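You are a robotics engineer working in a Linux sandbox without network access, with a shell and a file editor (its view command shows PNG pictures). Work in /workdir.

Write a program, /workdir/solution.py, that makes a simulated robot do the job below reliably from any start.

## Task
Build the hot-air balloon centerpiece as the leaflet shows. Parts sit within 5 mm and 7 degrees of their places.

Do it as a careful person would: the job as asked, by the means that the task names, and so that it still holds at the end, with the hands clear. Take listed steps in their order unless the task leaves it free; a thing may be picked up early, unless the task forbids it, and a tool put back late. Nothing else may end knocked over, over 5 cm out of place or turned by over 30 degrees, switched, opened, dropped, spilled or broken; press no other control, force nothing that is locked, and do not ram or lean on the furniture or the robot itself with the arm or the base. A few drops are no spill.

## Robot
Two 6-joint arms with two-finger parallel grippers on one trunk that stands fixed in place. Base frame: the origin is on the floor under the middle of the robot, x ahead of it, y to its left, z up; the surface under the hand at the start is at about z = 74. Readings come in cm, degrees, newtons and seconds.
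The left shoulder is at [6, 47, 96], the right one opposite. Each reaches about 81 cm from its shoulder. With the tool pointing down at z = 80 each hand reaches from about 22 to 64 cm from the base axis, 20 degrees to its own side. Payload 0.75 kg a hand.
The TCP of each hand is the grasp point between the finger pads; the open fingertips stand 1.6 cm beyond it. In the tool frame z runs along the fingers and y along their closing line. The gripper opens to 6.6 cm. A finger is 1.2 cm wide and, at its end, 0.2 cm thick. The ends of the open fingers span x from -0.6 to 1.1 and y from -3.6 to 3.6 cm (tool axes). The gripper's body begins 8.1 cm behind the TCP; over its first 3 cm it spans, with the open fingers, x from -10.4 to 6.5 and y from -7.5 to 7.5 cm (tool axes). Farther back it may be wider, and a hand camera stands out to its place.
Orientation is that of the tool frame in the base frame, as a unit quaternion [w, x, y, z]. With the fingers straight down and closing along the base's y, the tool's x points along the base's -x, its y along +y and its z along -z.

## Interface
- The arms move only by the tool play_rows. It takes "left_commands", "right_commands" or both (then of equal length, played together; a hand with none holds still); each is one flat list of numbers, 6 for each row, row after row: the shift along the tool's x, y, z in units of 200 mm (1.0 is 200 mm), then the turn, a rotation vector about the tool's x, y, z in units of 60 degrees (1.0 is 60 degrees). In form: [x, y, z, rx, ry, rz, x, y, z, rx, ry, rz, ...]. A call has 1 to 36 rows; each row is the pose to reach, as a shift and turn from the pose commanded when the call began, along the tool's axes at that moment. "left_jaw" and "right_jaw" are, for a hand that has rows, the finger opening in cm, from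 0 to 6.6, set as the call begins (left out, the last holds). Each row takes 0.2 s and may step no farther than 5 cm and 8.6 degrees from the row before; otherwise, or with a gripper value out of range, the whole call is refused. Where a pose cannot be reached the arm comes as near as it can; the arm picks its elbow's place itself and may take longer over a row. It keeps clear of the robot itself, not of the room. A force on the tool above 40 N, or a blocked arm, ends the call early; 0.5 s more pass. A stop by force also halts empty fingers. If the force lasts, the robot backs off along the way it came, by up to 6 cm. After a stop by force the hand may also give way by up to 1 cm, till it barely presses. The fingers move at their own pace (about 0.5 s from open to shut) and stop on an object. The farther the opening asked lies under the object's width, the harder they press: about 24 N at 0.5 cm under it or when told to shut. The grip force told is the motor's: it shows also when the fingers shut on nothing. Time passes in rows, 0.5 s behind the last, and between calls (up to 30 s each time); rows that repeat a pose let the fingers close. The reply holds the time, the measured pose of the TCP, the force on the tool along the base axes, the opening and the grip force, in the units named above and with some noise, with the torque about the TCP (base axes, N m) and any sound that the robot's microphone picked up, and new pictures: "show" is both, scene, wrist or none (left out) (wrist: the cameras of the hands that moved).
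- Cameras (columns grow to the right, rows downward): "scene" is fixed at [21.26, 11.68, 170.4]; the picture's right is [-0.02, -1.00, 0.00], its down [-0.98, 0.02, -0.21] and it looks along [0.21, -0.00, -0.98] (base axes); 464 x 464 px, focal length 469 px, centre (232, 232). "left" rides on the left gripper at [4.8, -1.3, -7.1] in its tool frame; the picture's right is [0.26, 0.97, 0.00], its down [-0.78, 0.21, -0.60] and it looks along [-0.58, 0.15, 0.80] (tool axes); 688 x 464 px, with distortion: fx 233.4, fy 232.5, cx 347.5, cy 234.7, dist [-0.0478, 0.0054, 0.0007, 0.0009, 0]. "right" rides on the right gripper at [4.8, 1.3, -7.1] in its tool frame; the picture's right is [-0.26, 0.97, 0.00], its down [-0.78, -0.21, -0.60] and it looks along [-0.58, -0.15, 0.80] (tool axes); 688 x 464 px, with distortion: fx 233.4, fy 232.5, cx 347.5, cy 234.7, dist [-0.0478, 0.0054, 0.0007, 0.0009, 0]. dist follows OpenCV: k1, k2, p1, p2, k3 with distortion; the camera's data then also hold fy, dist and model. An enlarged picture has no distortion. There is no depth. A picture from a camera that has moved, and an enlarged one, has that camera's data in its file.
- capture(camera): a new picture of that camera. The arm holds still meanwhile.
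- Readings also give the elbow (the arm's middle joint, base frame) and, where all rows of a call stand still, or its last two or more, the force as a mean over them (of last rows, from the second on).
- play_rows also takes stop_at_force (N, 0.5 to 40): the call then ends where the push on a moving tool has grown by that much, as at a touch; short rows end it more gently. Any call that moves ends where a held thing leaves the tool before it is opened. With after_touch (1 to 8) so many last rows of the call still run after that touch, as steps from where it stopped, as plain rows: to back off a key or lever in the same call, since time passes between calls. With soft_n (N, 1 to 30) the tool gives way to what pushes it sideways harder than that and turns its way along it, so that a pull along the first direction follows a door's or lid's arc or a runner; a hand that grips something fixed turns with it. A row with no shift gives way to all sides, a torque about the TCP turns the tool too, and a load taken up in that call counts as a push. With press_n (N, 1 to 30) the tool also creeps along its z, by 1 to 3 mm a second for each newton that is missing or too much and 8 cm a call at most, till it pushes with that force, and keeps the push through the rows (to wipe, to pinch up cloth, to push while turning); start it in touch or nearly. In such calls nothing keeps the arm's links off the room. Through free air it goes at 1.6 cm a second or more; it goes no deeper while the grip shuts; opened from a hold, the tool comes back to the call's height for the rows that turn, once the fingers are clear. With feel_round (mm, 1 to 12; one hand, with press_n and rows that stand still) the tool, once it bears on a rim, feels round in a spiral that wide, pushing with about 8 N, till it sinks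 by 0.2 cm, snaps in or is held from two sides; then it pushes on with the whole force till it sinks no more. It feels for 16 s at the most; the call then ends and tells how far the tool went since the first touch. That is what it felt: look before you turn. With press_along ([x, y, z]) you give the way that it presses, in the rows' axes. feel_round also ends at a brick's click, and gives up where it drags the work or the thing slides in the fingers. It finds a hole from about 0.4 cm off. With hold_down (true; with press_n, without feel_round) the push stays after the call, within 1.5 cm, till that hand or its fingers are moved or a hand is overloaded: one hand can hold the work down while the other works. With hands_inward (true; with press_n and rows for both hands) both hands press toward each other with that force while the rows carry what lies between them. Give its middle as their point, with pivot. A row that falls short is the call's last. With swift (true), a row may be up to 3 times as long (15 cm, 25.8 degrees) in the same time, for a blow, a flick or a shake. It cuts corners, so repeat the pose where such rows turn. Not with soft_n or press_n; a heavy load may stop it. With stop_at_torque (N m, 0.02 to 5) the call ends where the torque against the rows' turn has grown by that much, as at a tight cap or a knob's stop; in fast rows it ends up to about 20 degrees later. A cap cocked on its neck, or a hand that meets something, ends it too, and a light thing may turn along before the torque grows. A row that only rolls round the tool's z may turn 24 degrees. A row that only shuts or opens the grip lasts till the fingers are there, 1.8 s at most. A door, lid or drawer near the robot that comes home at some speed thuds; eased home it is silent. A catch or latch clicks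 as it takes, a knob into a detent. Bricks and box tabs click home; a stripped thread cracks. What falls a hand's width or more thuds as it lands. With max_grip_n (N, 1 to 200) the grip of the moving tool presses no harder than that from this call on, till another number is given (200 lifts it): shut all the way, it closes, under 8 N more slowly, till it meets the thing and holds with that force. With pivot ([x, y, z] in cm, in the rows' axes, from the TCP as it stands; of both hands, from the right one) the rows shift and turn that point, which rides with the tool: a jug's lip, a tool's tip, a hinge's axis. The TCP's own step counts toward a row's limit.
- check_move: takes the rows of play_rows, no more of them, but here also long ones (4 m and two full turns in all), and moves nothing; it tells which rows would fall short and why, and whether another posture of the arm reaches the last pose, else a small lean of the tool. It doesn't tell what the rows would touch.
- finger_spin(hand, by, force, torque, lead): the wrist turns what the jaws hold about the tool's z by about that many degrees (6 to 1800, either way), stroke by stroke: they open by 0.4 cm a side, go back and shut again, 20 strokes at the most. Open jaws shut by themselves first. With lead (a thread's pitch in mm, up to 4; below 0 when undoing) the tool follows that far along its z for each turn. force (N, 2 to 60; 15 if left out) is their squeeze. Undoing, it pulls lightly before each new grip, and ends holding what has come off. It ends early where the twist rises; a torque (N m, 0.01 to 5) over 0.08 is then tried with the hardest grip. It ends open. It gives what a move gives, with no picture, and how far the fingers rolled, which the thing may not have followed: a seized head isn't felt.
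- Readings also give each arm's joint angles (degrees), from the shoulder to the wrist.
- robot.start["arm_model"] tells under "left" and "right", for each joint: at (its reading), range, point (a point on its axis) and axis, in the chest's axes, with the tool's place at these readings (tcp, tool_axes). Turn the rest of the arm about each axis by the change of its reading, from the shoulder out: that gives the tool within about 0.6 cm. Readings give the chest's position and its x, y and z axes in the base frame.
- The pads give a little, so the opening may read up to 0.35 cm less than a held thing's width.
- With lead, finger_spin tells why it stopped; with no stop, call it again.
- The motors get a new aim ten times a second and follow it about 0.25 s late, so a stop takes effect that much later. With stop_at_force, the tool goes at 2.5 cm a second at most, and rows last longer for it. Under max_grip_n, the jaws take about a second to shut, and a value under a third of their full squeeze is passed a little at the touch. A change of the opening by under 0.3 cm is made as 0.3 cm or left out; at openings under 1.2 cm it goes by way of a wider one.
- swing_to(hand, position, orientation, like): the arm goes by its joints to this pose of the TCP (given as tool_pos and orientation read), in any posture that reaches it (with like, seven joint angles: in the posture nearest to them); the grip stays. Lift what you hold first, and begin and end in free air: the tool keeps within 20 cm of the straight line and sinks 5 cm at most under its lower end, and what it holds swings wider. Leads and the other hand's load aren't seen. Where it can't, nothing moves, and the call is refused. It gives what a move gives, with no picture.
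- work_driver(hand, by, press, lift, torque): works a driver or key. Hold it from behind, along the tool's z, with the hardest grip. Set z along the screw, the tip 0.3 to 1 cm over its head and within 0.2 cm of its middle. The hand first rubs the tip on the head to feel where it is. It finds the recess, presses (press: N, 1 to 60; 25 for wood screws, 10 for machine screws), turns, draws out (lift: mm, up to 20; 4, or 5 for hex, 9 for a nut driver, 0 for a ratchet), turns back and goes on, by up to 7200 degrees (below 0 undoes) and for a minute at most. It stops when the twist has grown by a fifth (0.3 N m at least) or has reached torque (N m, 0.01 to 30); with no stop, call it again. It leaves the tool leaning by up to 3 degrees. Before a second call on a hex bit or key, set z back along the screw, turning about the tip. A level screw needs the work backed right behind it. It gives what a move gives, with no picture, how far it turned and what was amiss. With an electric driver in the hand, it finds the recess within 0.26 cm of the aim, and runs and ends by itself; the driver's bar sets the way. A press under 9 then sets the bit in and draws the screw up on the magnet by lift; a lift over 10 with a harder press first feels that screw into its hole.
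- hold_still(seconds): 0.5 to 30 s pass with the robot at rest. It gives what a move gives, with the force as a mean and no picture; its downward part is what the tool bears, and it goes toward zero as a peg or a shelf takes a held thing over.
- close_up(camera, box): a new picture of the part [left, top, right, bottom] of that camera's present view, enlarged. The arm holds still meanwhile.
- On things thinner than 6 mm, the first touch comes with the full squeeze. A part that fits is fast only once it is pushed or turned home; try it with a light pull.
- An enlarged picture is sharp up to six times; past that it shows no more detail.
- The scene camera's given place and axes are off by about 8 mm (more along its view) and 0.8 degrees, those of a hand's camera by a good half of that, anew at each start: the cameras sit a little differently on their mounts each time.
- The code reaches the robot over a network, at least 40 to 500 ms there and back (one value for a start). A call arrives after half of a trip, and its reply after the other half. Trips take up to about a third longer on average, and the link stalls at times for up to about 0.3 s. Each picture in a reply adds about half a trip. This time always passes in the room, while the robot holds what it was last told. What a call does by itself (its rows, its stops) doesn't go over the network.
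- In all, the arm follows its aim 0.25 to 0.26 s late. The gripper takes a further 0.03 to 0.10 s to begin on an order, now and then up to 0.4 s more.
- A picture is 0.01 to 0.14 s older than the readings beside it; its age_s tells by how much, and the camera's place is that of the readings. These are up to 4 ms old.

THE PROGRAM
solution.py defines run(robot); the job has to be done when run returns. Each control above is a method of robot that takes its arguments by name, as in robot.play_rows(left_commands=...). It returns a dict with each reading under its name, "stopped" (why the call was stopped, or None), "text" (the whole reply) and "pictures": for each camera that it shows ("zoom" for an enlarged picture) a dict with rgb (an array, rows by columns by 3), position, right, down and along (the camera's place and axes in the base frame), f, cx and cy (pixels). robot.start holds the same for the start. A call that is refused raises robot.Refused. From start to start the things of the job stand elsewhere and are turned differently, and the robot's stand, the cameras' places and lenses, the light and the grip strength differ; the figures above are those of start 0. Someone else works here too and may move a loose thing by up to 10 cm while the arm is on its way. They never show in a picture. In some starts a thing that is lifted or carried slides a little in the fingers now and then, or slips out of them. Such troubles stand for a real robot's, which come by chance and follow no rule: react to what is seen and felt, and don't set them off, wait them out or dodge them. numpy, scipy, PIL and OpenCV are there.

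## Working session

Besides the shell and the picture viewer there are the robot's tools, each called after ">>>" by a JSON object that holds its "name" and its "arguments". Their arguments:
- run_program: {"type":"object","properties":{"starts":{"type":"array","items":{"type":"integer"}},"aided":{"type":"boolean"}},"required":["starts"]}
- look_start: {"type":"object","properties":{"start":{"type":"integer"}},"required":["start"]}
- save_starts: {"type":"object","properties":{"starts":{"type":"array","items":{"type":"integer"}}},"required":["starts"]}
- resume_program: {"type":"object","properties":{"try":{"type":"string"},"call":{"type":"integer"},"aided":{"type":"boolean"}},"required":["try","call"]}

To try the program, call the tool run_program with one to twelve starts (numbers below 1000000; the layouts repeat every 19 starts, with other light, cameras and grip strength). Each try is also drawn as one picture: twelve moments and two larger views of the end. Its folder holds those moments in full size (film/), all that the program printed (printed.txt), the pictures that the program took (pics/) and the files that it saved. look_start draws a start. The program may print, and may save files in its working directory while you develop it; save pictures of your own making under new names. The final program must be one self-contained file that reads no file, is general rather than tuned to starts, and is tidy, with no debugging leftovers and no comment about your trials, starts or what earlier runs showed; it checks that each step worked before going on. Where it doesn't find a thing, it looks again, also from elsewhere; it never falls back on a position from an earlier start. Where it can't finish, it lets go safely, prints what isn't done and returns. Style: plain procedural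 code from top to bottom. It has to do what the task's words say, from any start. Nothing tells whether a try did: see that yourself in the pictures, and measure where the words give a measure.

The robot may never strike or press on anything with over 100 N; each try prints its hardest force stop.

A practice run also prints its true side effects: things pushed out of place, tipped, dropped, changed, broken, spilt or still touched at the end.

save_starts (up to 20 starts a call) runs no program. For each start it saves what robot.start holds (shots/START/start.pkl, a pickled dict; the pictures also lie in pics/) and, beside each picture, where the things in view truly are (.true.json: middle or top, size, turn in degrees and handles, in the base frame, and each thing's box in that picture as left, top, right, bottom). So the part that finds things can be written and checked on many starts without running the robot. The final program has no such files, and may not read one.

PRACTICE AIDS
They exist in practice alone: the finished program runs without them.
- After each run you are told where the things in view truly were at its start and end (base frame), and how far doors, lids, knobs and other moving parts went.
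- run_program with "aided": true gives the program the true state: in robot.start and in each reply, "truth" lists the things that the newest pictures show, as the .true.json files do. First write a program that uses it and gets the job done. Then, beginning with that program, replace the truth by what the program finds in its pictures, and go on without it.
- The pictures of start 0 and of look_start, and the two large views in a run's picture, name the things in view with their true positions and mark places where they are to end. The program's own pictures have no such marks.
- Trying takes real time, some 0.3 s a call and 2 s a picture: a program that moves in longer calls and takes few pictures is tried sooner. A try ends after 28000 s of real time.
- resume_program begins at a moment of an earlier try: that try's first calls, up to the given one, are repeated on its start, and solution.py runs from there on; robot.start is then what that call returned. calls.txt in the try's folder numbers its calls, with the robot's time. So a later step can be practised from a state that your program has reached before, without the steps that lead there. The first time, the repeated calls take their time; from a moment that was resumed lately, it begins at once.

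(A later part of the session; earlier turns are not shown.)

```bash
cd /workdir; cat src/40_see* src/60_cal* src/70_find* src/75_hunt*
```

```text
# ---------------------------------------------------------------- pictures

def camera_pose(picture):
    u, _, v = np.linalg.svd(np.array([picture["right"], picture["down"], picture["along"]], float).T)
    T = pose(picture["position"])
    T[:3, :3] = u @ v
    return T


def make_view(job, picture, arm):
    view = {"rgb": picture["rgb"].astype(np.float32) + 10, "f": picture["f"], "blurred": {}, "drift": np.zeros(6),
            "centre": np.array([picture["cx"], picture["cy"]]) - 0.5, "pose": camera_pose(picture)}
    if arm:
        view["q"] = arm["q"] = backward(arm, view["pose"] @ inv(arm["camera"]))
        view["pose"] = tool(arm) @ camera_on_tool(arm)
    else:
        view["pose"] = nudged(view["pose"], job["scene error"])
    view["balls"] = all_balls(job)
    return view


def zoom(job, arm, points, margin=1.0):
    """An enlarged picture round some points, from a hand's camera or (arm None) the scene's."""
    name = arm["side"] if arm else "scene"
    lens = job["lenses"][name]
    camera = tool(arm) @ camera_on_tool(arm) if arm else camera_pose(lens)
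    local = apply(inv(camera), np.reshape(points, (-1, 3)))
    depth = np.maximum(local[:, 2:], 2.0)
    flat = np.clip(local[:, :2] / depth, -1.6, 1.6)
    k1, k2 = lens.get("dist", (0, 0))[:2]
    square = (flat ** 2).sum(1, keepdims=True)
    pixels = flat * (1 + k1 * square + k2 * square ** 2) * lens["f"] + (lens["cx"], lens["cy"])
    pad = margin * lens["f"] / depth
    size = np.array(lens["rgb"].shape[1::-1])
    low, high = np.clip((pixels - pad).min(0), 0, size), np.clip((pixels + pad).max(0), 0, size)
    half = np.clip(((high - low) / size).max(), 1 / 6, 1) * size / 2
    middle = np.clip((low + high) / 2, half, size - half)
    box = [int(round(v)) for v in np.r_[middle - half, middle + half]]
    return make_view(job, job["robot"].close_up(camera=name, box=box)["pictures"]["zoom"], arm)


def project(view, points):
    local = (points - view["pose"][:3, 3]) @ view["pose"][:3, :3]
    return local[..., :2] / np.maximum(local[..., 2:], 0.1) * view["f"] + view["centre"]


def sight(view, pixels):
    """The directions in which the camera sees these pixels."""
    flat = (np.asarray(pixels, float) - view["centre"]) / view["f"]
    return unit(np.concatenate([flat, np.ones_like(flat[..., :1])], -1) @ view["pose"][:3, :3].T)


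def on_level(view, pixels, height):
    rays, eye = sight(view, pixels), view["pose"][:3, 3]
    return eye + rays * (height - eye[2]) / np.minimum(rays[..., 2:], -1e-3)


def pixels_per_cm(view, place):
    return view["f"] / max(3.0, (place - view["pose"][:3, 3]) @ view["pose"][:3, 2])


def blurred(view, sigma):
    key = round(sigma, 1)
    if key not in view["blurred"]:
        view["blurred"][key] = cv2.GaussianBlur(view["rgb"], (0, 0), key)
    return view["blurred"][key]


def sample(image, pixels):
    pixels = np.clip(pixels, -9999, 9999).astype(np.float32)
    return cv2.remap(image, pixels[..., 0], pixels[..., 1], cv2.INTER_LINEAR, borderMode=cv2.BORDER_REPLICATE)


def tint_of(logarithms):
    return logarithms[..., ::2] - logarithms[..., 1:2]


def in_picture(view, pixels):
    return ((pixels > 3) & (pixels < np.array(view["rgb"].shape[1::-1]) - 8)).all(-1)


# ---------------------------------------------------------------- finding the arms' errors
# A fix is a hand camera's sighting of a thing that stands level at a known height. The fixes of one
# series show a thing at one and the same place.

ERROR_SPREAD = np.array([1.0, 0.6, 0.6, 3, 3, 3, 3, 3, 2, 0.35, 0.35, 0.45, 0.45, 0.45, 0.45])


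def expected_errors(arm):
    """What is known of an arm's errors beforehand: their sizes, and that they hardly shift the fingertips."""
    place = arm["shoulder"] * (0, 0.3, 0) + (40, 0, TABLE + 10)
    q = backward(arm, pointing(place, bearing(arm, place)))
    J = slopes(lambda errors: true_tool(arm, q, errors)[:3, 3], np.zeros(15), [0.01] * 15)[1]
    return np.diag(ERROR_SPREAD ** -2) + J.T @ J / 0.6 ** 2


def add_fix(job, arm, view, sighting, series):
    noise = np.linalg.inv(sighting["knowledge"] + 1e-4 * np.eye(6)) + np.diag([0.05] * 3 + [0.12] * 3) ** 2
    noise[:3, :3] += np.eye(3) * sighting["thing"]["slack"] ** 2
    job["fixes"].append({"arm": arm, "q": view["q"], "seen": inv(view["pose"]) @ sighting["found"], "series": series,
                         "weight": np.linalg.inv(np.linalg.cholesky(noise)), "trust": 1.0})


def seen_pose(fix, errors):
    return true_tool(fix["arm"], fix["q"], errors) @ camera_on_tool(fix["arm"], errors) @ fix["seen"]


def calibrate(job):
    """Finds the errors of both arms under which all fixes agree."""
    arms = list(job["arms"].values())
    series = list({id(fix["series"]): fix["series"] for fix in job["fixes"]}.values())
    column = {id(each): 15 * k for k, each in enumerate(arms)} | {id(each): 30 + 3 * k for k, each in enumerate(series)}
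    size = 30 + 3 * len(series)
    for turn in range(3):
        A = np.eye(size) * 1e-3
        A[:15, :15], A[15:30, 15:30] = (expected_errors(arm) for arm in arms)
        b = A @ np.r_[arms[0]["errors"], arms[1]["errors"], np.zeros(size - 30)]
        for fix in job["fixes"]:
            thing, errors = fix["series"]["pose"], fix["arm"]["errors"]
            if np.abs(errors - fix.get("at", 99)).max() > 0.3:
                fix["at"], fix["slopes"] = errors, slopes(lambda e: step_to(thing, seen_pose(fix, e)), errors, [0.01] * 15)[1]
            J, k = np.zeros((6, size)), column[id(fix["arm"])]
            J[:, k:k + 15] = fix["slopes"]
            J[[0, 1, 5], column[id(fix["series"])] + np.arange(3)] = -1
            miss, J = fix["weight"] @ step_to(thing, seen_pose(fix, errors)), fix["weight"] @ J
            if turn:
                fix["trust"] = 1 / (1 + miss @ miss / 30)
            A += fix["trust"] * J.T @ J
            b += fix["trust"] * J.T @ miss
        step = -np.linalg.solve(A, b)
        for arm in arms:
            arm["errors"] = arm["errors"] + step[column[id(arm)]:][:15]
        for each in series:
            x, y, yaw = step[column[id(each)]:][:3]
            each["pose"] = nudged(each["pose"], [x, y, 0, 0, 0, yaw])

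# ---------------------------------------------------------------- finding things

STANDING = (0.5, 0.5, 0.12, 0.4, 0.4, 3)


class Stuck(Exception):
    """The job cannot go on."""


def set_pose(job, thing, T):
    """Notes where a thing is, and with it the parts that sit on it."""
    thing["pose"] = T
    for other in job["things"].values():
        if other["host"] == thing["name"]:
            set_pose(job, other, None if T is None else T @ other["seat"])


def table_map(view, height):
    """Points at some height all over the table, and the logarithms of their colours in a picture."""
    xs, ys = np.meshgrid(np.arange(22, 68, 0.25), np.arange(-40, 46, 0.25))
    grid = np.dstack([xs, ys, TABLE + height + 0 * xs])
    return grid, np.log(sample(blurred(view, 0.7), project(view, grid)))


def peaks(grid, values, least):
    """The places on the table where a map has its peaks, highest first."""
    tops = (values == cv2.dilate(values, np.ones((17, 17)))) & (values > least)
    return np.c_[grid[tops][np.argsort(-values[tops]), :2], np.full(tops.sum(), TABLE)]


def tinted_places(job, view, thing):
    """The free places on the table round which a picture has a thing's tint, and has it no farther out."""
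    inner, outer, height = thing["spot"]
    grid, colour = table_map(view, thing["perch"] + height)
    off = norm(tint_of(colour) - thing["tint"]) / (0.15 + 0.3 * norm(thing["tint"]))
    like = np.exp(-off ** 2) * in_picture(view, project(view, grid))
    if thing["shade"]:
        like *= np.clip(2 * (colour[..., 1] - np.median(colour[..., 1])), 0, 1)
    apart = np.hypot(*np.meshgrid(np.arange(-32, 33), np.arange(-32, 33))) * 0.25
    inside, outside = (np.exp(-((apart - radius) / 0.5) ** 2) for radius in (inner, outer))
    places = peaks(grid, cv2.filter2D(like, -1, inside / inside.sum() - outside / outside.sum()), 0.05)
    return places[distances(standing(job), places + UP) > 0][:7]


def recognise(job, arm, view, thing):
    """Seeks a thing that stands anywhere in a picture, and takes a closer look at what is like it."""
    askew = 3.0 if arm else 0.5
    spread, drift = (0.5, 0.5, 0.05, askew, askew, 4), np.abs(np.r_[2.5 * view["pose"][:3, 2], 0.5, 0.5, 0.5])
    turns = np.arange(0, thing["period"], 6.0) if thing["period"] > 20 else (0,)
    for place in tinted_places(job, view, thing):
        guess = dict(thing, pose=search(view, thing, pose(place + thing["perch"] * UP), thing["span"], turns, 15))
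        wide = dict(view, drift=drift)
        sighting = fit(job, [wide], [body(guess, spread)], capture=0.6)
        if sighting["share"] < 0.36 or sighting["in view"] < 0.3:
            continue
        closer, best = zoom(job, arm, outline(thing, sighting["found"]), 4), 0.0
        for turn in (0, 90, 180, 270) if thing["period"] == 360 else (0,):
            narrow = dict(closer, pose=wide["found"] @ inv(view["pose"]) @ closer["pose"], drift=drift)
            close = fit(job, [narrow], [body(dict(thing, pose=turned(sighting["found"], turn)), spread)], 4)
            if close["share"] > 0.66 and close["in view"] > 0.6 and close["share"] * close["in view"] > best:
                best = close["share"] * close["in view"]
                set_pose(job, thing, levelled(close["found"]))
                if not arm:
                    thing["from above"] = (closer["pose"] @ inv(narrow["found"]) @ close["found"])[:3, 3]
        if best:
            return


def park(job, arm):
    outward = np.sign(arm["shoulder"][1])
    q = joints_for(arm, pointing(arm["shoulder"] + (29, 6 * outward, 12), 12 * outward))
    return np.abs(q - arm["q"]).max() < 5 or travel(job, arm, q)


def park_both(job):
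    for arm in [arm for arm in job["arms"].values() if not park(job, arm)]:
        park(job, arm)


def patch(x, y, size):
    return np.array([(x, y, TABLE + 2)]) + CORNERS * size


def whole_table(job):
    park_both(job)
    return zoom(job, None, patch(45, 3, 36), 0)


def overviews(job):
    """Pictures of the whole table, one after the other: from the scene's camera, then from the hands'."""
    park_both(job)
    for y in (5, -18, 28):
        yield None, zoom(job, None, patch(44, y, 21), 0)
    for heading, slant in ((40, 25), (75, 35), (10, 10)):
        for arm in job["arms"].values():
            outward = np.sign(arm["shoulder"][1])
            for y in (-18, 0) if outward < 0 else (26, 8):
                if aim_camera(job, arm, patch(45, y, 15), -outward * heading, slant, 38):
                    yield arm, zoom(job, arm, patch(45, y, 18), 0)
            park(job, arm)


def find(job, things):
    """Seeks things all over the table."""
    for thing in things:
        thing["series"] = thing["host"] = None
        set_pose(job, thing, None)
    for arm, view in overviews(job):
        for thing in things:
            if thing["pose"] is None:
                recognise(job, arm, view, thing)
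        if all(thing["pose"] is not None for thing in things):
            return
    raise Stuck("I cannot find the " + " and the ".join(thing["kind"] for thing in things if thing["pose"] is None))


def refine(job, view, thing, span, spread):
    """The sighting of a thing within span of where it is thought to be, or None."""
    sighting = fit(job, [view], [body(thing, spread)])
    for reach, tries in ((span, 1), (min(span, 1.0), 4), (span, 20)):
        if sighting["share"] < 0.78:
            turns = np.arange(-2, 3) * 2.0 * min(reach, 2) if thing["period"] > 20 else (0,)
            guess = dict(thing, pose=search(view, thing, thing["pose"], reach, turns))
            sighting = max(sighting, fit(job, [view], [body(guess, spread)], tries, 0.5), key=lambda each: each["share"])
    unmoved = norm(step_to(thing["pose"], sighting["found"])[:3]) < 0.35
    return sighting if sighting["share"] > (0.52 if unmoved else 0.62) and sighting["in view"] > 0.2 else None


def look(job, arm, thing, span=1.0):
    """Looks at a thing from where the hand is, and notes its pose. Tells whether it was seen."""
    sighting = refine(job, zoom(job, arm, outline(thing), span), thing, span, STANDING)
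    if sighting:
        set_pose(job, thing, sighting["found"])
    return bool(sighting)


def nearest_arm(job, place):
    """The free arm that is nearest to a place. The other one makes way."""
    arm = min(job["arms"].values(), key=lambda arm: norm(arm["shoulder"] - place) + 999 * bool(arm["load"]))
    park(job, other_arm(job, arm))
    return arm


def look_around(job, thing):
    """Looks for a thing where it is thought to be, from one side and then another. Tells whether it was seen."""
    points = outline(thing)
    arm = nearest_arm(job, points[0])
    return any(aim_camera(job, arm, points, bearing(arm, points[0]) + turn, slant, 17 + np.ptp(points[:, 2]) / 2, 0, [thing])
               and look(job, arm, thing, 3.5) for turn, slant in ((0, 20), (45, 35)))


# ---------------------------------------------------------------- the survey

def take_fix(job, arm, thing):
    """Looks at a thing that stands level and learns the arm's errors from it. Tells whether it was seen."""
    own = [fix for fix in job["fixes"] if fix["arm"] is arm]
    seen_before = len(own) > 2 and any(fix["series"] is thing["series"] for fix in own)
    span = 1.5 if seen_before else 3.5 if len(own) > 2 else 6.0
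    points = np.vstack([outline(thing), apply(thing["pose"], thing["model"](50 * UP)[:, :3])])
    view = zoom(job, arm, points, min(span, 4))
    sighting = refine(job, view, thing, span, (1, 1, 1, 4, 4, 5))
    if not sighting:
        return False
    level = levelled(sighting["found"])
    level[2, 3] = TABLE + thing["perch"]
    moved = thing["series"] and norm(level[:3, 3] - thing["series"]["pose"][:3, 3]) > 0.7 * span
    if not thing["series"] or moved and thing["kind"] in LOOSE:
        thing["series"] = {"pose": level}
    add_fix(job, arm, view, sighting, thing["series"])
    calibrate(job)
    for each in known(job):
        if each["series"]:
            set_pose(job, each, each["series"]["pose"])
    return True


def study(job, arm, thing, viewpoints):
    """Takes fixes on a thing from viewpoints: (heading against the arm's own, slant, distance, roll)."""
    park(job, other_arm(job, arm))
    misses, seen = 0, 0
    for turn, slant, distance, roll in list(viewpoints) + [(30, 15, 24, 0), (-30, 30, 24, 0), (0, 5, 28, 0)]:
        if seen == len(viewpoints):
            break
        heading = bearing(arm, thing["pose"][:3, 3]) + turn
        if aim_camera(job, arm, outline(thing), heading, slant, distance, roll, [thing]) and take_fix(job, arm, thing):
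            seen, misses = seen + 1, 0
        else:
            misses += 1
            if misses == (1 if thing["kind"] in LOOSE else 2):
                find(job, [thing])
    if not seen:
        raise Stuck("I cannot see the " + thing["kind"] + " well")


def fence(job):
    """Keeps the arms off the table, the trunk, and all that may stand beside and behind the parts."""
    points = np.vstack([outline(thing) for thing in known(job)])
    low, high = points.min(0), points.max(0)
    right, left = min(low[1] - 2.5, -33), max(high[1] + 2.5, 42)
    job["room"] = [{"pose": np.eye(4), "blocks": np.array([
        (50, 0, TABLE - 10, 60, 120, 10, 0), (0, 0, 60, 18, 70, 24, 0),
        (60, right - 30, 80, 38, 30, 11, 0), (60, left + 30, 80, 38, 30, 11, 0)])},
        {"pose": pose((high[0] + 0.5, 0, TABLE), (0, 28, 0)), "blocks": np.array([(10, 0, 15, 10, 60, 15, 0)])}]


def survey(job):
    """Finds all things, and with them how far the arms' readings and the scene's camera are off."""
    things = [job["things"][name] for name in ("basket", "collar", "straw stand", "balloon", "sign stand", "cup")]
    find(job, things)
    for arm in job["arms"].values():
        anchor = min(things[2:5], key=lambda thing: norm(arm["shoulder"] - thing["pose"][:3, 3]))
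        study(job, arm, anchor, [(0, 15, 26, 0), (0, 15, 24, 80), (0, 15, 24, -80), (30, 40, 26, 0)])
        study(job, arm, things[0], [(0, 25, 24, 0)])
    for thing in sorted(things, key=lambda thing: thing["pose"][1, 3]):
        if not thing["series"]:
            study(job, nearest_arm(job, thing["pose"][:3, 3]), thing, [(0, 20, 24, 0)])
    errors = [thing["pose"][:3, 3] - thing["from above"] for thing in things if thing["from above"] is not None]
    job["scene error"] = np.median(errors or np.zeros((1, 3)), 0)
    job["things"]["balloon stand"]["pose"] = levelled(job["things"]["balloon"]["pose"])
    job["before"] = whole_table(job)
    fence(job)


# ---------------------------------------------------------------- finding what was moved or has fallen

def changed_places(job):
    """The places where the scene's camera sees something new since it last saw all things in their places."""
    old, (grid, new) = table_map(job["before"], 1.5)[1], table_map(whole_table(job), 1.5)
    tints = tint_of(new)
    news = (norm(new - old) > 0.3) & (norm(tints - np.median(tints, (0, 1))) > 0.13)
    return list(peaks(grid, cv2.GaussianBlur(news.astype(np.float32), (0, 0), 9), 0.025)[:3])


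def attitudes(thing, tilts):
    """Ways in which a thing can be turned, about ten degrees apart, at these tilts."""
    period = thing["period"]
    for tilt in tilts:
        spins = max(1, int(period * np.sin(np.radians(tilt)) / 15))
        for spin in np.arange(spins) * period / spins:
            for yaw in range(0, 360 if tilt else period, 10):
                yield pose(turn=(0, 0, yaw)) @ pose(turn=(0, tilt, 0)) @ pose(turn=(0, 0, spin))


def ground(job, thing, place):
    """The heights on which a thing would come to lie, in steps of 0.25 cm round a place."""
    columns = (place + square_grid(12, 97))[:, None] + np.arange(0.12, 7, 0.25)[:, None] * UP
    return TABLE + 0.25 * np.cumprod(distances(standing(job, thing), columns) < 0, 1).sum(1).reshape(97, 97)


def fallen_poses(job, views, thing, place, tilts):
    """The poses near a place, on the table or on other things, that lay a thing's edges best on the views."""
    heights, shifts, points, rated = ground(job, thing, place), square_grid(3.2, 17), outline(thing, np.eye(4)), []
    middle = (points.min(0) + points.max(0)) / 2
    for attitude in attitudes(thing, tilts):
        T = nudged(attitude @ pose(-middle), place)
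        moved = apply(T, points[::1 + len(points) // 90]) + shifts[:, None] * (1, 1, 0)
        cells = np.clip(np.rint((moved[..., :2] - place[:2]) * 4 + 48), 0, 96).astype(int)
        shifts[:, 2] = (heights[cells[..., 0], cells[..., 1]] - moved[..., 2]).max(1)
        merits = sum(edge_merits(view, thing, T, shifts, 0.22, 50) for view in views)
        rated.append((merits.max(), nudged(T, shifts[merits.argmax()])))
    return [T for _, T in sorted(rated, key=lambda each: -each[0])[:12]]


def seats_near(job, thing, place):
    """The openings near a place into which a thing may have dropped, as its poses there."""
    seats = [step[:3] for step in STEPS] + [(name, *STOCK[name]) for name in STOCK]
    poses = [job["things"][host]["pose"] @ seat for name, host, seat in seats
             if job["things"][name]["kind"] == thing["kind"] and job["things"][host]["pose"] is not None]
    return [T for T in poses if norm(T[:2, 3] - place[:2]) < 6]


def hunt(job, thing, place):
    """Looks from three sides for a thing that may lie in any way near a place. Tells whether it is there."""
    set_pose(job, thing, pose(place))
    arm, views, points = nearest_arm(job, place), [], np.vstack([patch(*place[:2], 4) + z * UP for z in (-1.5, 3)])
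    size = np.ptp(outline(thing), axis=0).max()
    for turn, slant in ((0, 10), (50, 35), (-50, 35)):
        if aim_camera(job, arm, points, bearing(arm, place) + turn, slant, 18 + size / 2, 0, [thing]):
            views.append(dict(zoom(job, arm, points, size / 3), drift=np.array([0.1, 0.1, 0.1, 0.2, 0.2, 0.2])))
    best, alike = {"share": 0.0}, [other for other in standing(job, thing) if other["kind"] == thing["kind"]]
    for tilts in ((0, 90), range(10, 160, 10) if thing["period"] <= 20 else range(15, 160, 15)):
        if len(views) > 1 and best["share"] < 0.8:
            for T in seats_near(job, thing, place) + fallen_poses(job, views, thing, place, tilts):
                guess = body(dict(thing, pose=T), (0.5, 0.5, 0.5, 8, 8, 8), pose(outline(thing, T).mean(0)))
                fit(job, views, [guess], 4, 0.5)
                apart = distances(alike, outline(thing, guess["found"]).mean(0)) > 0
                if apart and guess["in view"] > 0.4 and guess["share"] > best["share"]:
                    best = guess
    set_pose(job, thing, best["found"] if best["share"] > 0.6 else None)
    return thing["pose"] is not None


def recover(job, thing):
    """Seeks a thing where the table has changed, then where it was last, then all over the table."""
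    last_place = np.r_[thing["pose"][:2, 3], TABLE]
    thing.update(series=None, host=None, dropped=False)
    set_pose(job, thing, None)
    if not any(hunt(job, thing, place) for place in changed_places(job) + [last_place]):
        find(job, [thing])
        if not look_around(job, thing):
            raise Stuck("I cannot see the " + thing["kind"] + " well")


def locate(job, thing):
    """Makes sure where a thing is."""
    if thing["dropped"]:
        recover(job, thing)
    elif not look_around(job, thing):
        if thing["host"]:
            locate(job, job["things"][thing["host"]])
        if not (thing["host"] and look_around(job, thing)):
            recover(job, thing)


def review(job):
    """Checks from above that the things that stand loose on the table have stayed in their places."""
    park_both(job)
    for thing in [job["things"][name] for name in LOOSE]:
        if not any(other["host"] == thing["name"] for other in known(job)) and not thing["host"]:
            view = dict(zoom(job, None, outline(thing), 2), drift=np.array([0, 0, 0.7, 0, 0, 0]))
            if not refine(job, view, thing, 1.0, STANDING):
                locate(job, thing)
```

```bash
cd /workdir; cat src/42_edges*; cat hz.py tmp/drops2.py lg.sh sm.py ed.py
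```

```text
# ---------------------------------------------------------------- edge models
# A model is a function of the eye's place in the thing's own frame. It gives a row for each point on
# an edge: its place, its tangent, the colour that fades across it (from the left of the tangent to
# its right, as seen), and how surely it shows.

LIGHT = np.array([1, 1, 1]) / 3
WOOD = np.array([1.3, -0.8, 0.0])
YELLOW = np.array([0.5, 0.4, -0.9])
RED = np.array([0.9, -0.6, -0.3])
ANY = np.zeros(3)


def edge_rows(points, tangents, colour):
    return np.hstack([points, tangents, np.tile([*colour, 1], (len(points), 1))])


def only(edges, showing):
    return np.c_[edges[:, :9], edges[:, 9] * showing]


def line(a, b, colour, count):
    a, b = np.array(a, float), np.array(b, float)
    along = (np.arange(count)[:, None] + 0.5) / count
    return edge_rows(a + (b - a) * along, np.tile(unit(b - a), (count, 1)), colour)


def polygon(corners, colour, counts):
    return np.vstack([line(a, b, colour, n) for a, b, n in zip(corners, np.roll(corners, -1, 0), counts) if n])


def rectangle(centre, half, colour, counts, corner, way=1):
    x, y = half
    ends = [(corner - x, -y), (x - corner, -y), (x, corner - y), (x, y - corner),
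            (x - corner, y), (corner - x, y), (-x, y - corner), (-x, corner - y)]
    edges = polygon(np.c_[ends, np.zeros(8)] + centre, colour, [counts[0], 0, counts[1], 0] * 2)
    edges[:, 3:6] *= way
    return edges


def ring(centre, radius, colour, count, way=1):
    a = (np.arange(count) + 0.5) * 2 * np.pi / count
    return edge_rows(np.array(centre) + radius * np.c_[np.cos(a), np.sin(a), 0 * a],
                     way * np.c_[-np.sin(a), np.cos(a), 0 * a], colour)


def facing(eye, edges, flare=0.0):
    """How squarely the wall under or over some level edges faces the eye."""
    return (unit(np.cross(edges[:, 3:6], UP) - flare * UP) * unit(eye - edges[:, :3])).sum(1)


def top_rim(eye, edges):
    """The upper rim of a wall. From below, only its near side shows."""
    above = eye[2] > edges[0, 2]
    return edges if above else only(edges, facing(eye, edges) > 0)


def low_rim(eye, edges, flare=0.0):
    """The lower rim of a wall, as far as it stands out against what lies behind."""
    above = eye[2] > edges[0, 2]
    return only(edges, facing(eye, edges, flare) * (1 if above else -1) > 0.03)


def flanks(eye, heights, radii, colour):
    """The two sides of an upright round thing with these radii, as the eye sees them."""
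    radii = radii + 0 * heights
    flare = np.gradient(radii, heights)
    cosine = (radii + flare * (eye[2] - heights)) / max(norm(eye[:2]), 1e-3)
    sides = []
    for way in (1, -1):
        a = np.arctan2(eye[1], eye[0]) + way * np.arccos(np.clip(cosine, -0.99, 0.99))
        outward = np.c_[np.cos(a), np.sin(a), 0 * a]
        side = edge_rows(outward * radii[:, None] + heights[:, None] * UP,
                         way * unit(outward * flare[:, None] + UP), colour)
        sides.append(only(side, np.abs(cosine) < 0.9))
    return np.vstack(sides)


def plate(eye, edges, half):
    """The outline and the creases of an upright plate, cut to edges that lie in the plane y = 0."""
    side = 1 if eye[1] > 0 else -1
    turned_to = ((eye - edges[:, :3]) * np.cross(edges[:, 3:6], (0, -1, 0))).sum(1) > 0
    rim, crease = edges.copy(), only(edges, 0.3 * turned_to)
    rim[:, 1] = np.where(turned_to, -side, side) * half
    rim[:, 3:6] *= -side
    crease[:, 1], crease[:, 6:9] = side * half, ANY
    return np.vstack([rim, crease])


def placed(edges, T):
    return np.hstack([apply(T, edges[:, :3]), edges[:, 3:6] @ T[:3, :3].T, edges[:, 6:]])


def edges_in(view, thing, T):
    """The edges of a thing at a pose that are turned to a camera, in the thing's own frame."""
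    edges = thing["model"](apply(inv(T), view["pose"][:3, 3]))
    return edges[edges[:, 9] > 0]


def edge_pixels(view, edges):
    pixels = project(view, edges[:, :3])
    along = unit(project(view, edges[:, :3] + 0.01 * edges[:, 3:6]) - pixels)
    return pixels, along, np.c_[-along[:, 1], along[:, 0]]


def fading(change, colours):
    """How much of its colour each edge loses across it; an edge of ANY colour takes any change."""
    return np.where(colours.any(-1), (change * colours).sum(-1), norm(change) * 0.55)


def match_edges(view, edges, reach):
    """Seeks each edge within reach pixels. Gives how far off it lies, its normal and how clear it is."""
    pixels, along, normal = edge_pixels(view, edges)
    scale = max(1.0, reach / 8)
    offsets = np.arange(-reach - 2 * scale, reach + 2.01 * scale, scale / 2)
    across = pixels[:, None] + normal[:, None] * offsets[:, None]
    image = blurred(view, 0.6 * scale)
    profile = sum(sample(image, across + along[:, None] * aside * scale) for aside in (-1.5, 0, 1.5))
    profile /= profile.mean(1, keepdims=True)
    drop, offsets = fading(profile[:, :-4] - profile[:, 4:], edges[:, None, 6:9]), offsets[2:-2]
    peak = (drop[:, 1:-1] >= drop[:, :-2]) & (drop[:, 1:-1] > drop[:, 2:])
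    merit = peak * np.clip(drop[:, 1:-1], 0, 0.35) * np.exp(-0.75 * (offsets[1:-1] / reach) ** 2)
    best, rows = merit.argmax(1) + 1, np.arange(len(edges))
    a, b, c = drop[rows, best - 1], drop[rows, best], drop[rows, best + 1]
    offset = offsets[best] + np.clip(0.5 * (a - c) / np.minimum(a - 2 * b + c, -1e-6), -1, 1) * scale / 2
    return offset, normal, np.clip((b - 0.04) / 0.12, 0, 1) * (merit.max(1) > 0) * in_picture(view, pixels)


def square_grid(span, count):
    return np.array([(x, y, 0) for x in np.linspace(-span, span, count) for y in np.linspace(-span, span, count)])


def edge_merits(view, thing, T, shifts, blur, most=999):
    """How well the edges of a thing lie on a picture blurred by some cm, for each shift from T."""
    sigma = round(max(1.0, blur * pixels_per_cm(view, T[:3, 3])) * 2) / 2
    if ("slope", sigma) not in view["blurred"]:
        image = np.log(blurred(view, sigma))
        view["blurred"]["slope", sigma] = np.dstack([cv2.Sobel(image, -1, 1, 0), cv2.Sobel(image, -1, 0, 1)]) * sigma
    edges = edges_in(view, thing, T)
    edges = placed(edges[::1 + len(edges) // most], T)
    normal, pixels = edge_pixels(view, edges)[2], project(view, edges[None, :, :3] + shifts[:, None])
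    seen = in_picture(view, pixels)
    index = np.rint(pixels * seen[..., None]).astype(int)
    slope = view["blurred"]["slope", sigma][index[..., 1], index[..., 0]]
    drop = fading(-slope[..., :3] * normal[:, :1] - slope[..., 3:] * normal[:, 1:], edges[:, 6:9])
    return (np.clip(drop, -0.5, 1) * seen) @ edges[:, 9] / edges[:, 9].sum()


def search(view, thing, T, span, turns=(0,), count=25):
    """The pose, shifted and turned on the level from T, that lays a thing's edges best on a picture."""
    shifts = square_grid(span, count)
    merits = np.array([edge_merits(view, thing, turned(T, turn), shifts, 1.2 * span / (count - 1)) for turn in turns])
    turn, shift = np.unravel_index(merits.argmax(), merits.shape)
    return nudged(turned(T, turns[turn]), shifts[shift])


# ---------------------------------------------------------------- fitting things to pictures
# A body is a thing whose pose is known to within a spread: three shifts and three turns in the axes
# of some frame, and how far it is squashed along that frame's y. A view may drift by a spread, too.

def body(thing, spread, frame=None, squash=0.0):
    frame = pose(thing["pose"][:3, 3]) if frame is None else frame
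    return {"thing": thing, "pose": thing["pose"], "frame": frame, "squash": squash,
            "spread": np.r_[spread, 0.04 * bool(squash)] + 1e-4}


def body_pose(each, x, squashed=False):
    T = each["frame"] @ pose(x[:3], x[3:6]) @ inv(each["frame"]) @ each["pose"]
    if squashed:
        across = T[:3, :3].T @ each["frame"][:3, 1]
        T[:3, :3] = T[:3, :3] @ (np.eye(3) + (x[6] - each["squash"]) * np.outer(across, across))
    return T


def visible_edges(job, view, each):
    """The edges of a body that lie in a picture and that nothing hides."""
    edges = edges_in(view, each["thing"], each["pose"])
    points = apply(each["pose"], edges[:, :3])
    name = each["thing"]["name"]
    others = [other for other in known(job) if name not in (other["name"], "stand" in name and other["host"])]
    free = in_picture(view, project(view, points)) & in_sight(view["pose"][:3, 3], points, view["balls"], others)
    return edges[free], edges[free, 9].sum() / edges[:, 9].sum()


def adjust(views, bodies, pairs, x, spread, capture):
    """Moves the bodies and views, from x on, till the edges of each pair of them lie on the pictures."""
    for part in (1, 0.5, 0.25, 0.12, 0):
        rows = []
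        for v, b, own in pairs:
            at, column = x[7 * b:][:7], 7 * len(bodies) + 6 * v
            view = dict(views[v], pose=nudged(views[v]["pose"], x[column:][:6]))
            T, frame = body_pose(bodies[b], at, True), bodies[b]["frame"]
            edges = placed(own, T)
            points, eye, axes = edges[:, :3], view["pose"][:3, 3], view["pose"][:3, :3]
            magnified = pixels_per_cm(view, points.mean(0))
            reach = int(np.clip(part * min(capture * magnified, 32), 3, 32))
            offset, normal, clear = match_edges(view, edges, reach)
            local = (points - eye) @ axes
            pull = view["f"] / local[:, 2:] * np.c_[normal, -(normal * local[:, :2]).sum(1) / local[:, 2]] @ axes.T
            J = np.zeros((len(points), len(x)))
            J[:, 7 * b:7 * b + 7] = np.c_[pull @ frame[:3, :3],
                                          np.radians(np.cross(points - frame[:3, 3], pull)) @ frame[:3, :3],
                                          (pull @ frame[:3, 1]) * ((points - T[:3, 3]) @ frame[:3, 1])]
            J[:, column:column + 6] = -np.c_[pull, np.radians(np.cross(points - eye, pull))]
            slack = max(1.3, bodies[b]["thing"]["slack"] * magnified)
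            rows.append(np.c_[np.tile([b, reach, slack], (len(own), 1)), own[:, 9], clear, offset, J * spread])
        rows = np.vstack(rows)
        (owner, reach, slack, shows, clear, offset), J = rows[:, :6].T, rows[:, 6:]
        step = np.zeros(len(x))
        for tightness in (2, 3, 4, 5, 5):
            scale = np.maximum(reach / tightness, slack / 2)
            weight = shows * clear / (1 + ((J @ step - offset) / scale) ** 2) ** 2 / np.maximum(scale, 1) ** 2 / 2
            knowledge = J.T @ (J * weight[:, None])
            step = np.linalg.solve(knowledge + np.eye(len(x)), J.T @ (weight * offset) - x / spread)
        x = x + step * spread
    good = (np.abs(J @ step - offset) < slack) & (clear > 0.3)
    shares = np.array([shows[good & (owner == b)].sum() / max(shows[owner == b].sum(), 8) for b in range(len(bodies))])
    return x, shares, knowledge / np.outer(spread, spread)


def fit(job, views, bodies, tries=1, capture=0.4):
    """Fits bodies to views from several first guesses. Notes in each body its pose, the part of its
    edges that is in view, and the share of those that was found."""
    spread = np.concatenate([each["spread"] for each in bodies] + [view["drift"] + 1e-4 for view in views])
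    chance, best = np.random.default_rng(0), (-99.0, np.zeros(len(spread)), np.zeros(len(bodies)), None)
    for attempt in range(tries + 1):
        x, pairs = best[1].copy(), []
        for b, each in enumerate(bodies):
            if attempt in (0, tries):
                seen = [visible_edges(job, view, dict(each, pose=body_pose(each, x[7 * b:]))) for view in views]
                each["edges"], each["in view"] = [edges for edges, _ in seen], max(part for _, part in seen)
            elif best[2][b] < 0.85:
                scatter = np.minimum(each["spread"][:6], [capture] * 3 + [20] * 3) * chance.choice([0.5, 1, 1.5])
                x[7 * b:7 * b + 6] = chance.normal(size=6) * scatter
            pairs += [(v, b, edges) for v, edges in enumerate(each["edges"]) if len(edges) > 3]
        if pairs and (attempt in (0, tries) or best[2].min() < 0.85):
            x, shares, knowledge = adjust(views, bodies, pairs, x, spread, capture * (attempt < tries))
            merit = shares.sum() - 0.002 * ((x / spread) ** 2).sum()
            if merit > best[0] or attempt == tries:
                best = (merit, x, shares, knowledge)
    _, x, shares, knowledge = best
    for b, each in enumerate(bodies):
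        each.update(found=body_pose(each, x[7 * b:]), share=shares[b], x=x[7 * b:7 * b + 7])
        if knowledge is not None:
            each["knowledge"] = knowledge[7 * b:7 * b + 6, 7 * b:7 * b + 6]
    for v, view in enumerate(views):
        view["found"] = nudged(view["pose"], x[7 * len(bodies) + 6 * v:][:6])
    return bodies[0]

"""dev harness: traces sol's functions, saves overlays and checkpoints"""
import pickle,time,sys,os,traceback
import sol
from sol import *
from dv import true_poses,draw,bgr,grid
np.set_printoptions(precision=2,suppress=True,linewidth=220)
S=dict(calls=0,t=0,truth={},depth=0,n=0,raw=None,keep=True)
def log(*a):
    with open('log.txt','a') as f: f.write(f"{S['calls']:4d} {S['t']:6.1f} "+'  '*S['depth']+' '.join(str(x) for x in a)+'\n')
class W:
    def __init__(s,robot): s.r=robot; s.start=robot.start; s.Refused=robot.Refused; s.note(robot.start)
    def note(s,r):
        S['t']=r.get('t',S['t'])
        if r.get('truth'): S['raw']=r['truth']
        if r.get('stopped'): log('!! STOPPED',r['stopped'])
        tx=r.get('text','')
        for l in tx.split('\n'):
            if 'out of reach' in l: log('!! SHORT',l[:200])
            if 'sound' in l.lower() or 'heard' in l.lower(): log('!! SOUND',l[:200])
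        return r
    def __getattr__(s,k):
        def f(**kw):
            S['calls']+=1
            try: return s.note(getattr(s.r,k)(**kw))
            except s.Refused as e: log('!! REFUSED',k,e); raise
        return f
KEY=dict(basket='balloon basket',cup='mint cup',collar='balloon collar',straw='blue straw',board='small chalk',star='gold star t',balloon='paper bal')
def vs_truth(thing,T):
    raw=S['raw']; k=thing.get('kind')
    if not raw or k not in KEY or T is None: return ''
    c=[t for t in raw if KEY[k] in t['name']]
    if not c: return '(no truth)'
    mid=dict(basket=(0,-1.85,2),cup=(0,0,1.7),collar=(0,0,.9),straw=(0,0,4.8),board=(0,0,3.2),star=(0,0,2.8),balloon=(0,0,6.6))[k]
    p=apply(T,mid); t=min(c,key=lambda t:norm(np.array(t['centre'])-p))
    return f"err {p-t['centre']} yaw {wrap(yaw_of(T)-t['yaw'],thing['period']) if thing['period']>20 else 0:.1f} tilt {tilt_of(T):.1f}/{t.get('tilt')}"
def short(x):
    if isinstance(x,dict): return x.get('name') or x.get('side') or (x['thing']['name'] if 'thing' in x else '{}')
    if isinstance(x,np.ndarray):
        if x.shape==(4,4): return f"<{x[:3,3]} y{yaw_of(x):.0f} t{tilt_of(x):.0f}>"
        return str(x) if x.size<8 else f'arr{x.shape}'
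    if isinstance(x,(list,tuple)): return '['+' '.join(short(y) for y in x[:3])+(' ..' if len(x)>3 else '')+']'
    if isinstance(x,float): return f'{x:.2f}'
    return str(x)
def trace(name,entry=True,extra=None):
    f=getattr(sol,name)
    def g(job,*a,**k):
        args=' '.join(short(x) for x in a)
        if entry: log('>',name,args); S['depth']+=1
        t0=time.process_time()
        try: r=f(job,*a,**k)
        finally:
            if entry: S['depth']-=1
        log('<' if entry else '=',name,'' if entry else args,'->',short(r),extra(job,a,r) if extra else '',f'[{time.process_time()-t0:.1f}s]' if time.process_time()-t0>3 else '')
        return r
    setattr(sol,name,g)
def armstate(job,a,r):
    arm=a[0]; rp=job['reply']; s=arm['side']
    return f"at {tool(arm)[:3,3]} F {rp[s+'_contact_force']} gap {arm['gap']}"
LAST={}
_adj=sol.adjust
def _adjust(views,bodies,*a):
    r=_adj(views,bodies,*a); LAST['x']=r[0]; return r
sol.adjust=_adjust
def overlay(views,bodies,i=0):
    V=views[i]; im=bgr(V); x=LAST.get('x',[])
    V2=dict(V,pose=nudged(V['pose'],x[7*len(bodies)+6*i:][:6])) if len(x)==7*len(bodies)+6*len(views) else V
    for b in bodies:
        E=placed(b['edges'][i],body_pose(b,b['x'],True))
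        if len(E)<2: continue
        off,nm,cl=match_edges(V2,E,3); sl=max(1.3,b['thing']['slack']*pixels_per_cm(V2,E[:,:3].mean(0)))
        im=draw(V2,E,(abs(off)<sl)&(cl>0.3),im=im)
    cv2.putText(im,f"{V.get('n')} {V.get('cam')} "+' '.join(f"{b['share']:.2f}" for b in bodies),(4,18),0,0.6,(0,255,255),2)
    return im
def stored(run,n):
    """a stored view, and a job whose things stand as they did then"""
    import glob
    d=[g for g in sorted(glob.glob(f'/workdir/runs/{run}*'))][0]
    V=pickle.load(open(f'{d}/w{n:03d}.pkl','rb')); V['rgb']=V['rgb'].astype(np.float32)+10; V['blurred']={}; S['raw']=V['truth']
    things={k:dict(make_thing(k),host=None,pose=T) for k,T in V['things'].items()}
    return V,dict(things=things,arms={})
def install(keep=True):
    z=sol.zoom
    def zoom_(job,arm,*a,**k):
        V=z(job,arm,*a,**k); S['n']+=1; V['n']=S['n']; V['cam']=arm['side'] if arm else 'scene'; V['truth']=S['raw']
        if keep: pickle.dump({k:(v if k!='rgb' else (v-10).astype(np.uint8)) for k,v in V.items() if k!='blurred'}|dict(things={n:t['pose'] for n,t in job['things'].items()},tools={s:tool(x) for s,x in job['arms'].items()}),open(f"w{V['n']:03d}.pkl",'wb'))
        return V
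    sol.zoom=zoom_
    ft=sol.fit
    def fit_(job,views,bodies,*a,**k):
        r=ft(job,views,bodies,*a,**k)
        log('fit',[v.get('n') for v in views],' | '.join(f"{b['thing']['name']} sh {b['share']:.2f} vw {b['in view']:.2f} x {b['x'][:6]} {vs_truth(b['thing'],b['found'])}" for b in bodies))
        for i,V in enumerate(views): cv2.imwrite(f"v{V.get('n',0):03d}.jpg",overlay(views,bodies,i))
        return r
    sol.fit=fit_
    for n in ('hunt','recover','set_down','find','study','take','pick','insert','join','shift','place_basket','survey','locate','enter'):
        if hasattr(sol,n): trace(n)
    for n in ('stand_back','approach','plan_detour','aim_camera','inspect','see_load','look','lower','changed_places'):
        if hasattr(sol,n): trace(n,False)
    pc=sol.plan_carry
    def pc_(job,thing,start,goals,*a):
        t0=time.process_time(); r=pc(job,thing,start,goals,*a)
        if start is thing['pose']: log('= plan_carry',thing['name'],r and (r[0]['side'],short(r[1][0]),r[1][1],short(r[2]),short(r[3])),f'[{time.process_time()-t0:.1f}s]')
        return r
    sol.plan_carry=pc_
    for n in ('travel','settle','set_jaw','let_go'): trace(n,False,armstate)
    pl=sol.play
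    def play_(job,arm,aims,**k):
        r=pl(job,arm,aims,**k); rp=job['reply']; sd=arm['side']
        with open('plays.txt','a') as f: f.write(' '.join(map(str,[S['calls'],int(sd=='left'),*backward(arm,arm['command']),*arm['q'],*rp[sd+'_contact_force'],*rp[sd+'_moment'],*arm['sag'],*arm['band']]))+'\n')
        return r
    sol.play=play_
    al=sol.along
    def along_(job,arm,poses,free=True,*a,**k):
        r=al(job,arm,poses,free,*a,**k)
        if not free: log('along',short(poses[-1]),'miss',step_to(poses[-1],tool(arm)),armstate(job,[arm],r),r or '')
        return r
    sol.along=along_
    trace('take_fix',False,lambda job,a,r: f"{vs_truth(a[1],a[1]['pose'])} trust {job['fixes'][-1]['trust'] if job['fixes'] else 0:.2f}")
def save(job,name):
    models={n:t.pop('model',None) for n,t in job['things'].items()}
    if 'before' in job: job['before']['blurred']={}
    pickle.dump(({k:v for k,v in job.items() if k not in ('robot',)},S['calls'],S['n']),open(name+'.job','wb'))
    for n,t in job['things'].items():
        if models[n]: t['model']=models[n]
    log('SAVED',name,'call',S['calls'])
def load(robot,path):
    job,S['calls'],S['n']=pickle.load(open(path,'rb')); job['robot']=robot; job.setdefault('scene error',np.zeros(3))
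    for a in job['arms'].values(): a.setdefault('ahead',[])
    for t in job['things'].values():
        t.update({k:v for k,v in make_thing(t['name']).items() if k not in ('pose','host','seat','series')})
    return job
def view(run,n):
    import glob
    V=pickle.load(open(sorted(glob.glob(f'/workdir/runs/{run}*/w{n:03d}.pkl'))[0],'rb')); V['rgb']=V['rgb'].astype(np.float32)+10; V['blurred']={}; return V
def guarded(f):
    try: f()
    except Exception: tb=traceback.format_exc().split('\n'); log('!! '+' / '.join(l.strip() for l in tb if 'sol.py' in l),tb[-2]); print(tb[-2])
import sys; sys.path.insert(0,'/workdir')
from hz import *
def run(robot):
    install(); robot=W(robot)
    seed=int(abs(sum(robot.start['left_tool_pos'])*1000+sum(robot.start['right_tool_pos'])*777+robot.start['pictures']['scene']['position'][0]*1e4))+SALT
    rng=np.random.default_rng(seed); st=sol.Stuck.__init__
    def init(s,*a): log('!! STUCK',*a); st(s,*a)
    sol.Stuck.__init__=init
    todo=set(PLANS[seed%len(PLANS)]); log('!! PLAN',*todo)
    armed=[0]; fo=sol.follow; ca=sol.carry
    def carry(job,arm,T):
        if arm['load']['name'] in todo: armed[0]=2
        return ca(job,arm,T)
    def follow(job,arm,path,*a,**k):
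        if armed[0]!=2 or not arm['load']: return fo(job,arm,path,*a,**k)
        armed[0]=0; todo.discard(arm['load']['name']); f=rng.uniform(0.1,0.85); n=max(1,int(len(path)*f)); fo(job,arm,path[:n])
        w=np.r_[rng.normal(size=2)*5,0]; Tt=nudged(tool(arm),np.r_[0,0,0.5,w]); sol.along(job,arm,[Tt])
        log('!! DROP',arm['load']['name'],f'{f:.2f}',short(tool(arm)@arm['grip']))
        fo(job,arm,path[n:n+4] or path[-1:],**{arm['side']+'_jaw':6.6}); sol.set_jaw(job,arm,0,20)
        return 'dropped'
    sol.carry=carry; sol.follow=follow
    j=sol.join; pr=sol.prepare; k=[0]
    def prepare(job): pr(job); save(job,'s0')
    def join(job,*a):
        try: j(job,*a); log('!! OK',a[0])
        except Stuck as e:
            print(a[0],e)
            if a[0]!='board': save(job,'stuck'); raise
            for arm in job['arms'].values():
                if arm['load']: sol.set_down(job,arm)
            if job['things']['board']['pose'] is None: job['things']['board']['pose']=pose((60,40,74))
        k[0]+=1; save(job,f's{k[0]}')
    sol.prepare=prepare; sol.join=join
    guarded(lambda: sol.run(robot))
SALT=0
PLANS=[('board','star','basket'),('board','star','collar'),('board','star','collar'),('board','star','straw 4')]
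# lg.sh run from to : compact log
d=$(ls -d /workdir/runs/$1* | head -1)
awk -v a=${2:-0} -v b=${3:-99999} '$1+0>=a && $1+0<=b' $d/log.txt | grep -v -E "= (see_load|look|aim_camera|xx).*True|see_load.*\[\]|< (pick|take|join|study)|> (take|pick)" | sed -E 's/ x \[[^]]*\]//g; s/ +/ /g; s/\[ /[/g; s/ \]/]/g; s/ vw / /g; s/ sh / /g; s/\[0.3 0\. 1\.\] [0-9. ]+-> //; s/ yaw 0.0 / /g; s/^ ?([0-9]+) [0-9.]+ /\1 /' | cut -c1-${4:-230}
import sys,glob,re
for d in sorted(glob.glob(f'/workdir/runs/{sys.argv[1]}*'),key=lambda d:int(d.split('start')[-1].split('_')[0])):
    out=[];cur='prep';ev=[]
    try: L=open(d+'/log.txt').read().split('\n')
    except: continue
    first=False
    for l in L:
        w=l.split()
        if len(w)<4: continue
        c=w[0]; t=' '.join(w[2:])
        m=re.match(r'> join (straw \d|\w+)',t)
        if m:
            if ev: out.append(cur+': '+' '.join(ev))
            cur=m.group(1).replace('straw ','s'); ev=[]
        if t.startswith('< enter') and 'True' not in t: ev.append(f'enter{t.split()[3][0]}@{c}')
        if t.startswith('> find') and c!='0': ev.append(f'FIND{t[6:20].split("]")[0]}]@{c}')
        if t.startswith('> locate'): ev.append(f'locate@{c}')
        if t.startswith('> set_down'): ev.append(f'down@{c}')
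        if t.startswith('= travel') and '-> False' in t: ev.append(f'travelF@{c}')
        if t.startswith('= aim_camera') and '-> False' in t: ev.append(f'aimF@{c}')
        if t.startswith('= take_fix') and '-> False' in t: ev.append(f'fixF@{c}')
        if t.startswith('< pick') and 'False' in t: ev.append(f'pickF@{c}')
        if t.startswith('< insert') and 'False' in t: ev.append(f'insertF@{c}')
        if t.startswith('!!'): ev.append(f'[{t[3:60]}]@{c}')
        if t.startswith('> insert'): first=True
        if first and t.startswith('fit'):
            first=False
            x=[float(v) for v in re.search(r' x \[([^\]]*)\]',t).group(1).split()]
            if max(map(abs,x[:3]))>0.3 or max(map(abs,x[3:]))>4.5: ev.append(f'slide{x}@{c}')
        if t.startswith('= inspect') and 'False' in t: ev.append(f'inspectF@{c}')
        if t.startswith('= lower') and 'False' in t: ev.append(f'lowerF@{c}')
        if t.startswith('< hunt'): ev.append(f'hunt{t.split()[3][0]}@{c}')
        if t.startswith('> enter') and 'None' in t and 'cup' not in cur: ev.append(f'nowatcher@{c}')
    if ev: out.append(cur+': '+' '.join(ev))
    print(d.split('/')[-1],'|',' | '.join(out)[:int(sys.argv[2]) if len(sys.argv)>2 else 700])
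def sub(f,a,b,n=1):
    f=f if '.py' in f else __import__('glob').glob(f'/workdir/src/{f}_*')[0]
    s=open(f).read(); assert s.count(a)>=1,(f,a); open(f,'w').write(s.replace(a,b) if n==0 else s.replace(a,b,n))
def cut(f,a,b,new=''):
    f=f if '.py' in f else __import__('glob').glob(f'/workdir/src/{f}_*')[0]
    s=open(f).read(); i=s.index(a); j=s.index(b,i+1) if b else len(s); open(f,'w').write(s[:i]+new+s[j:])
```

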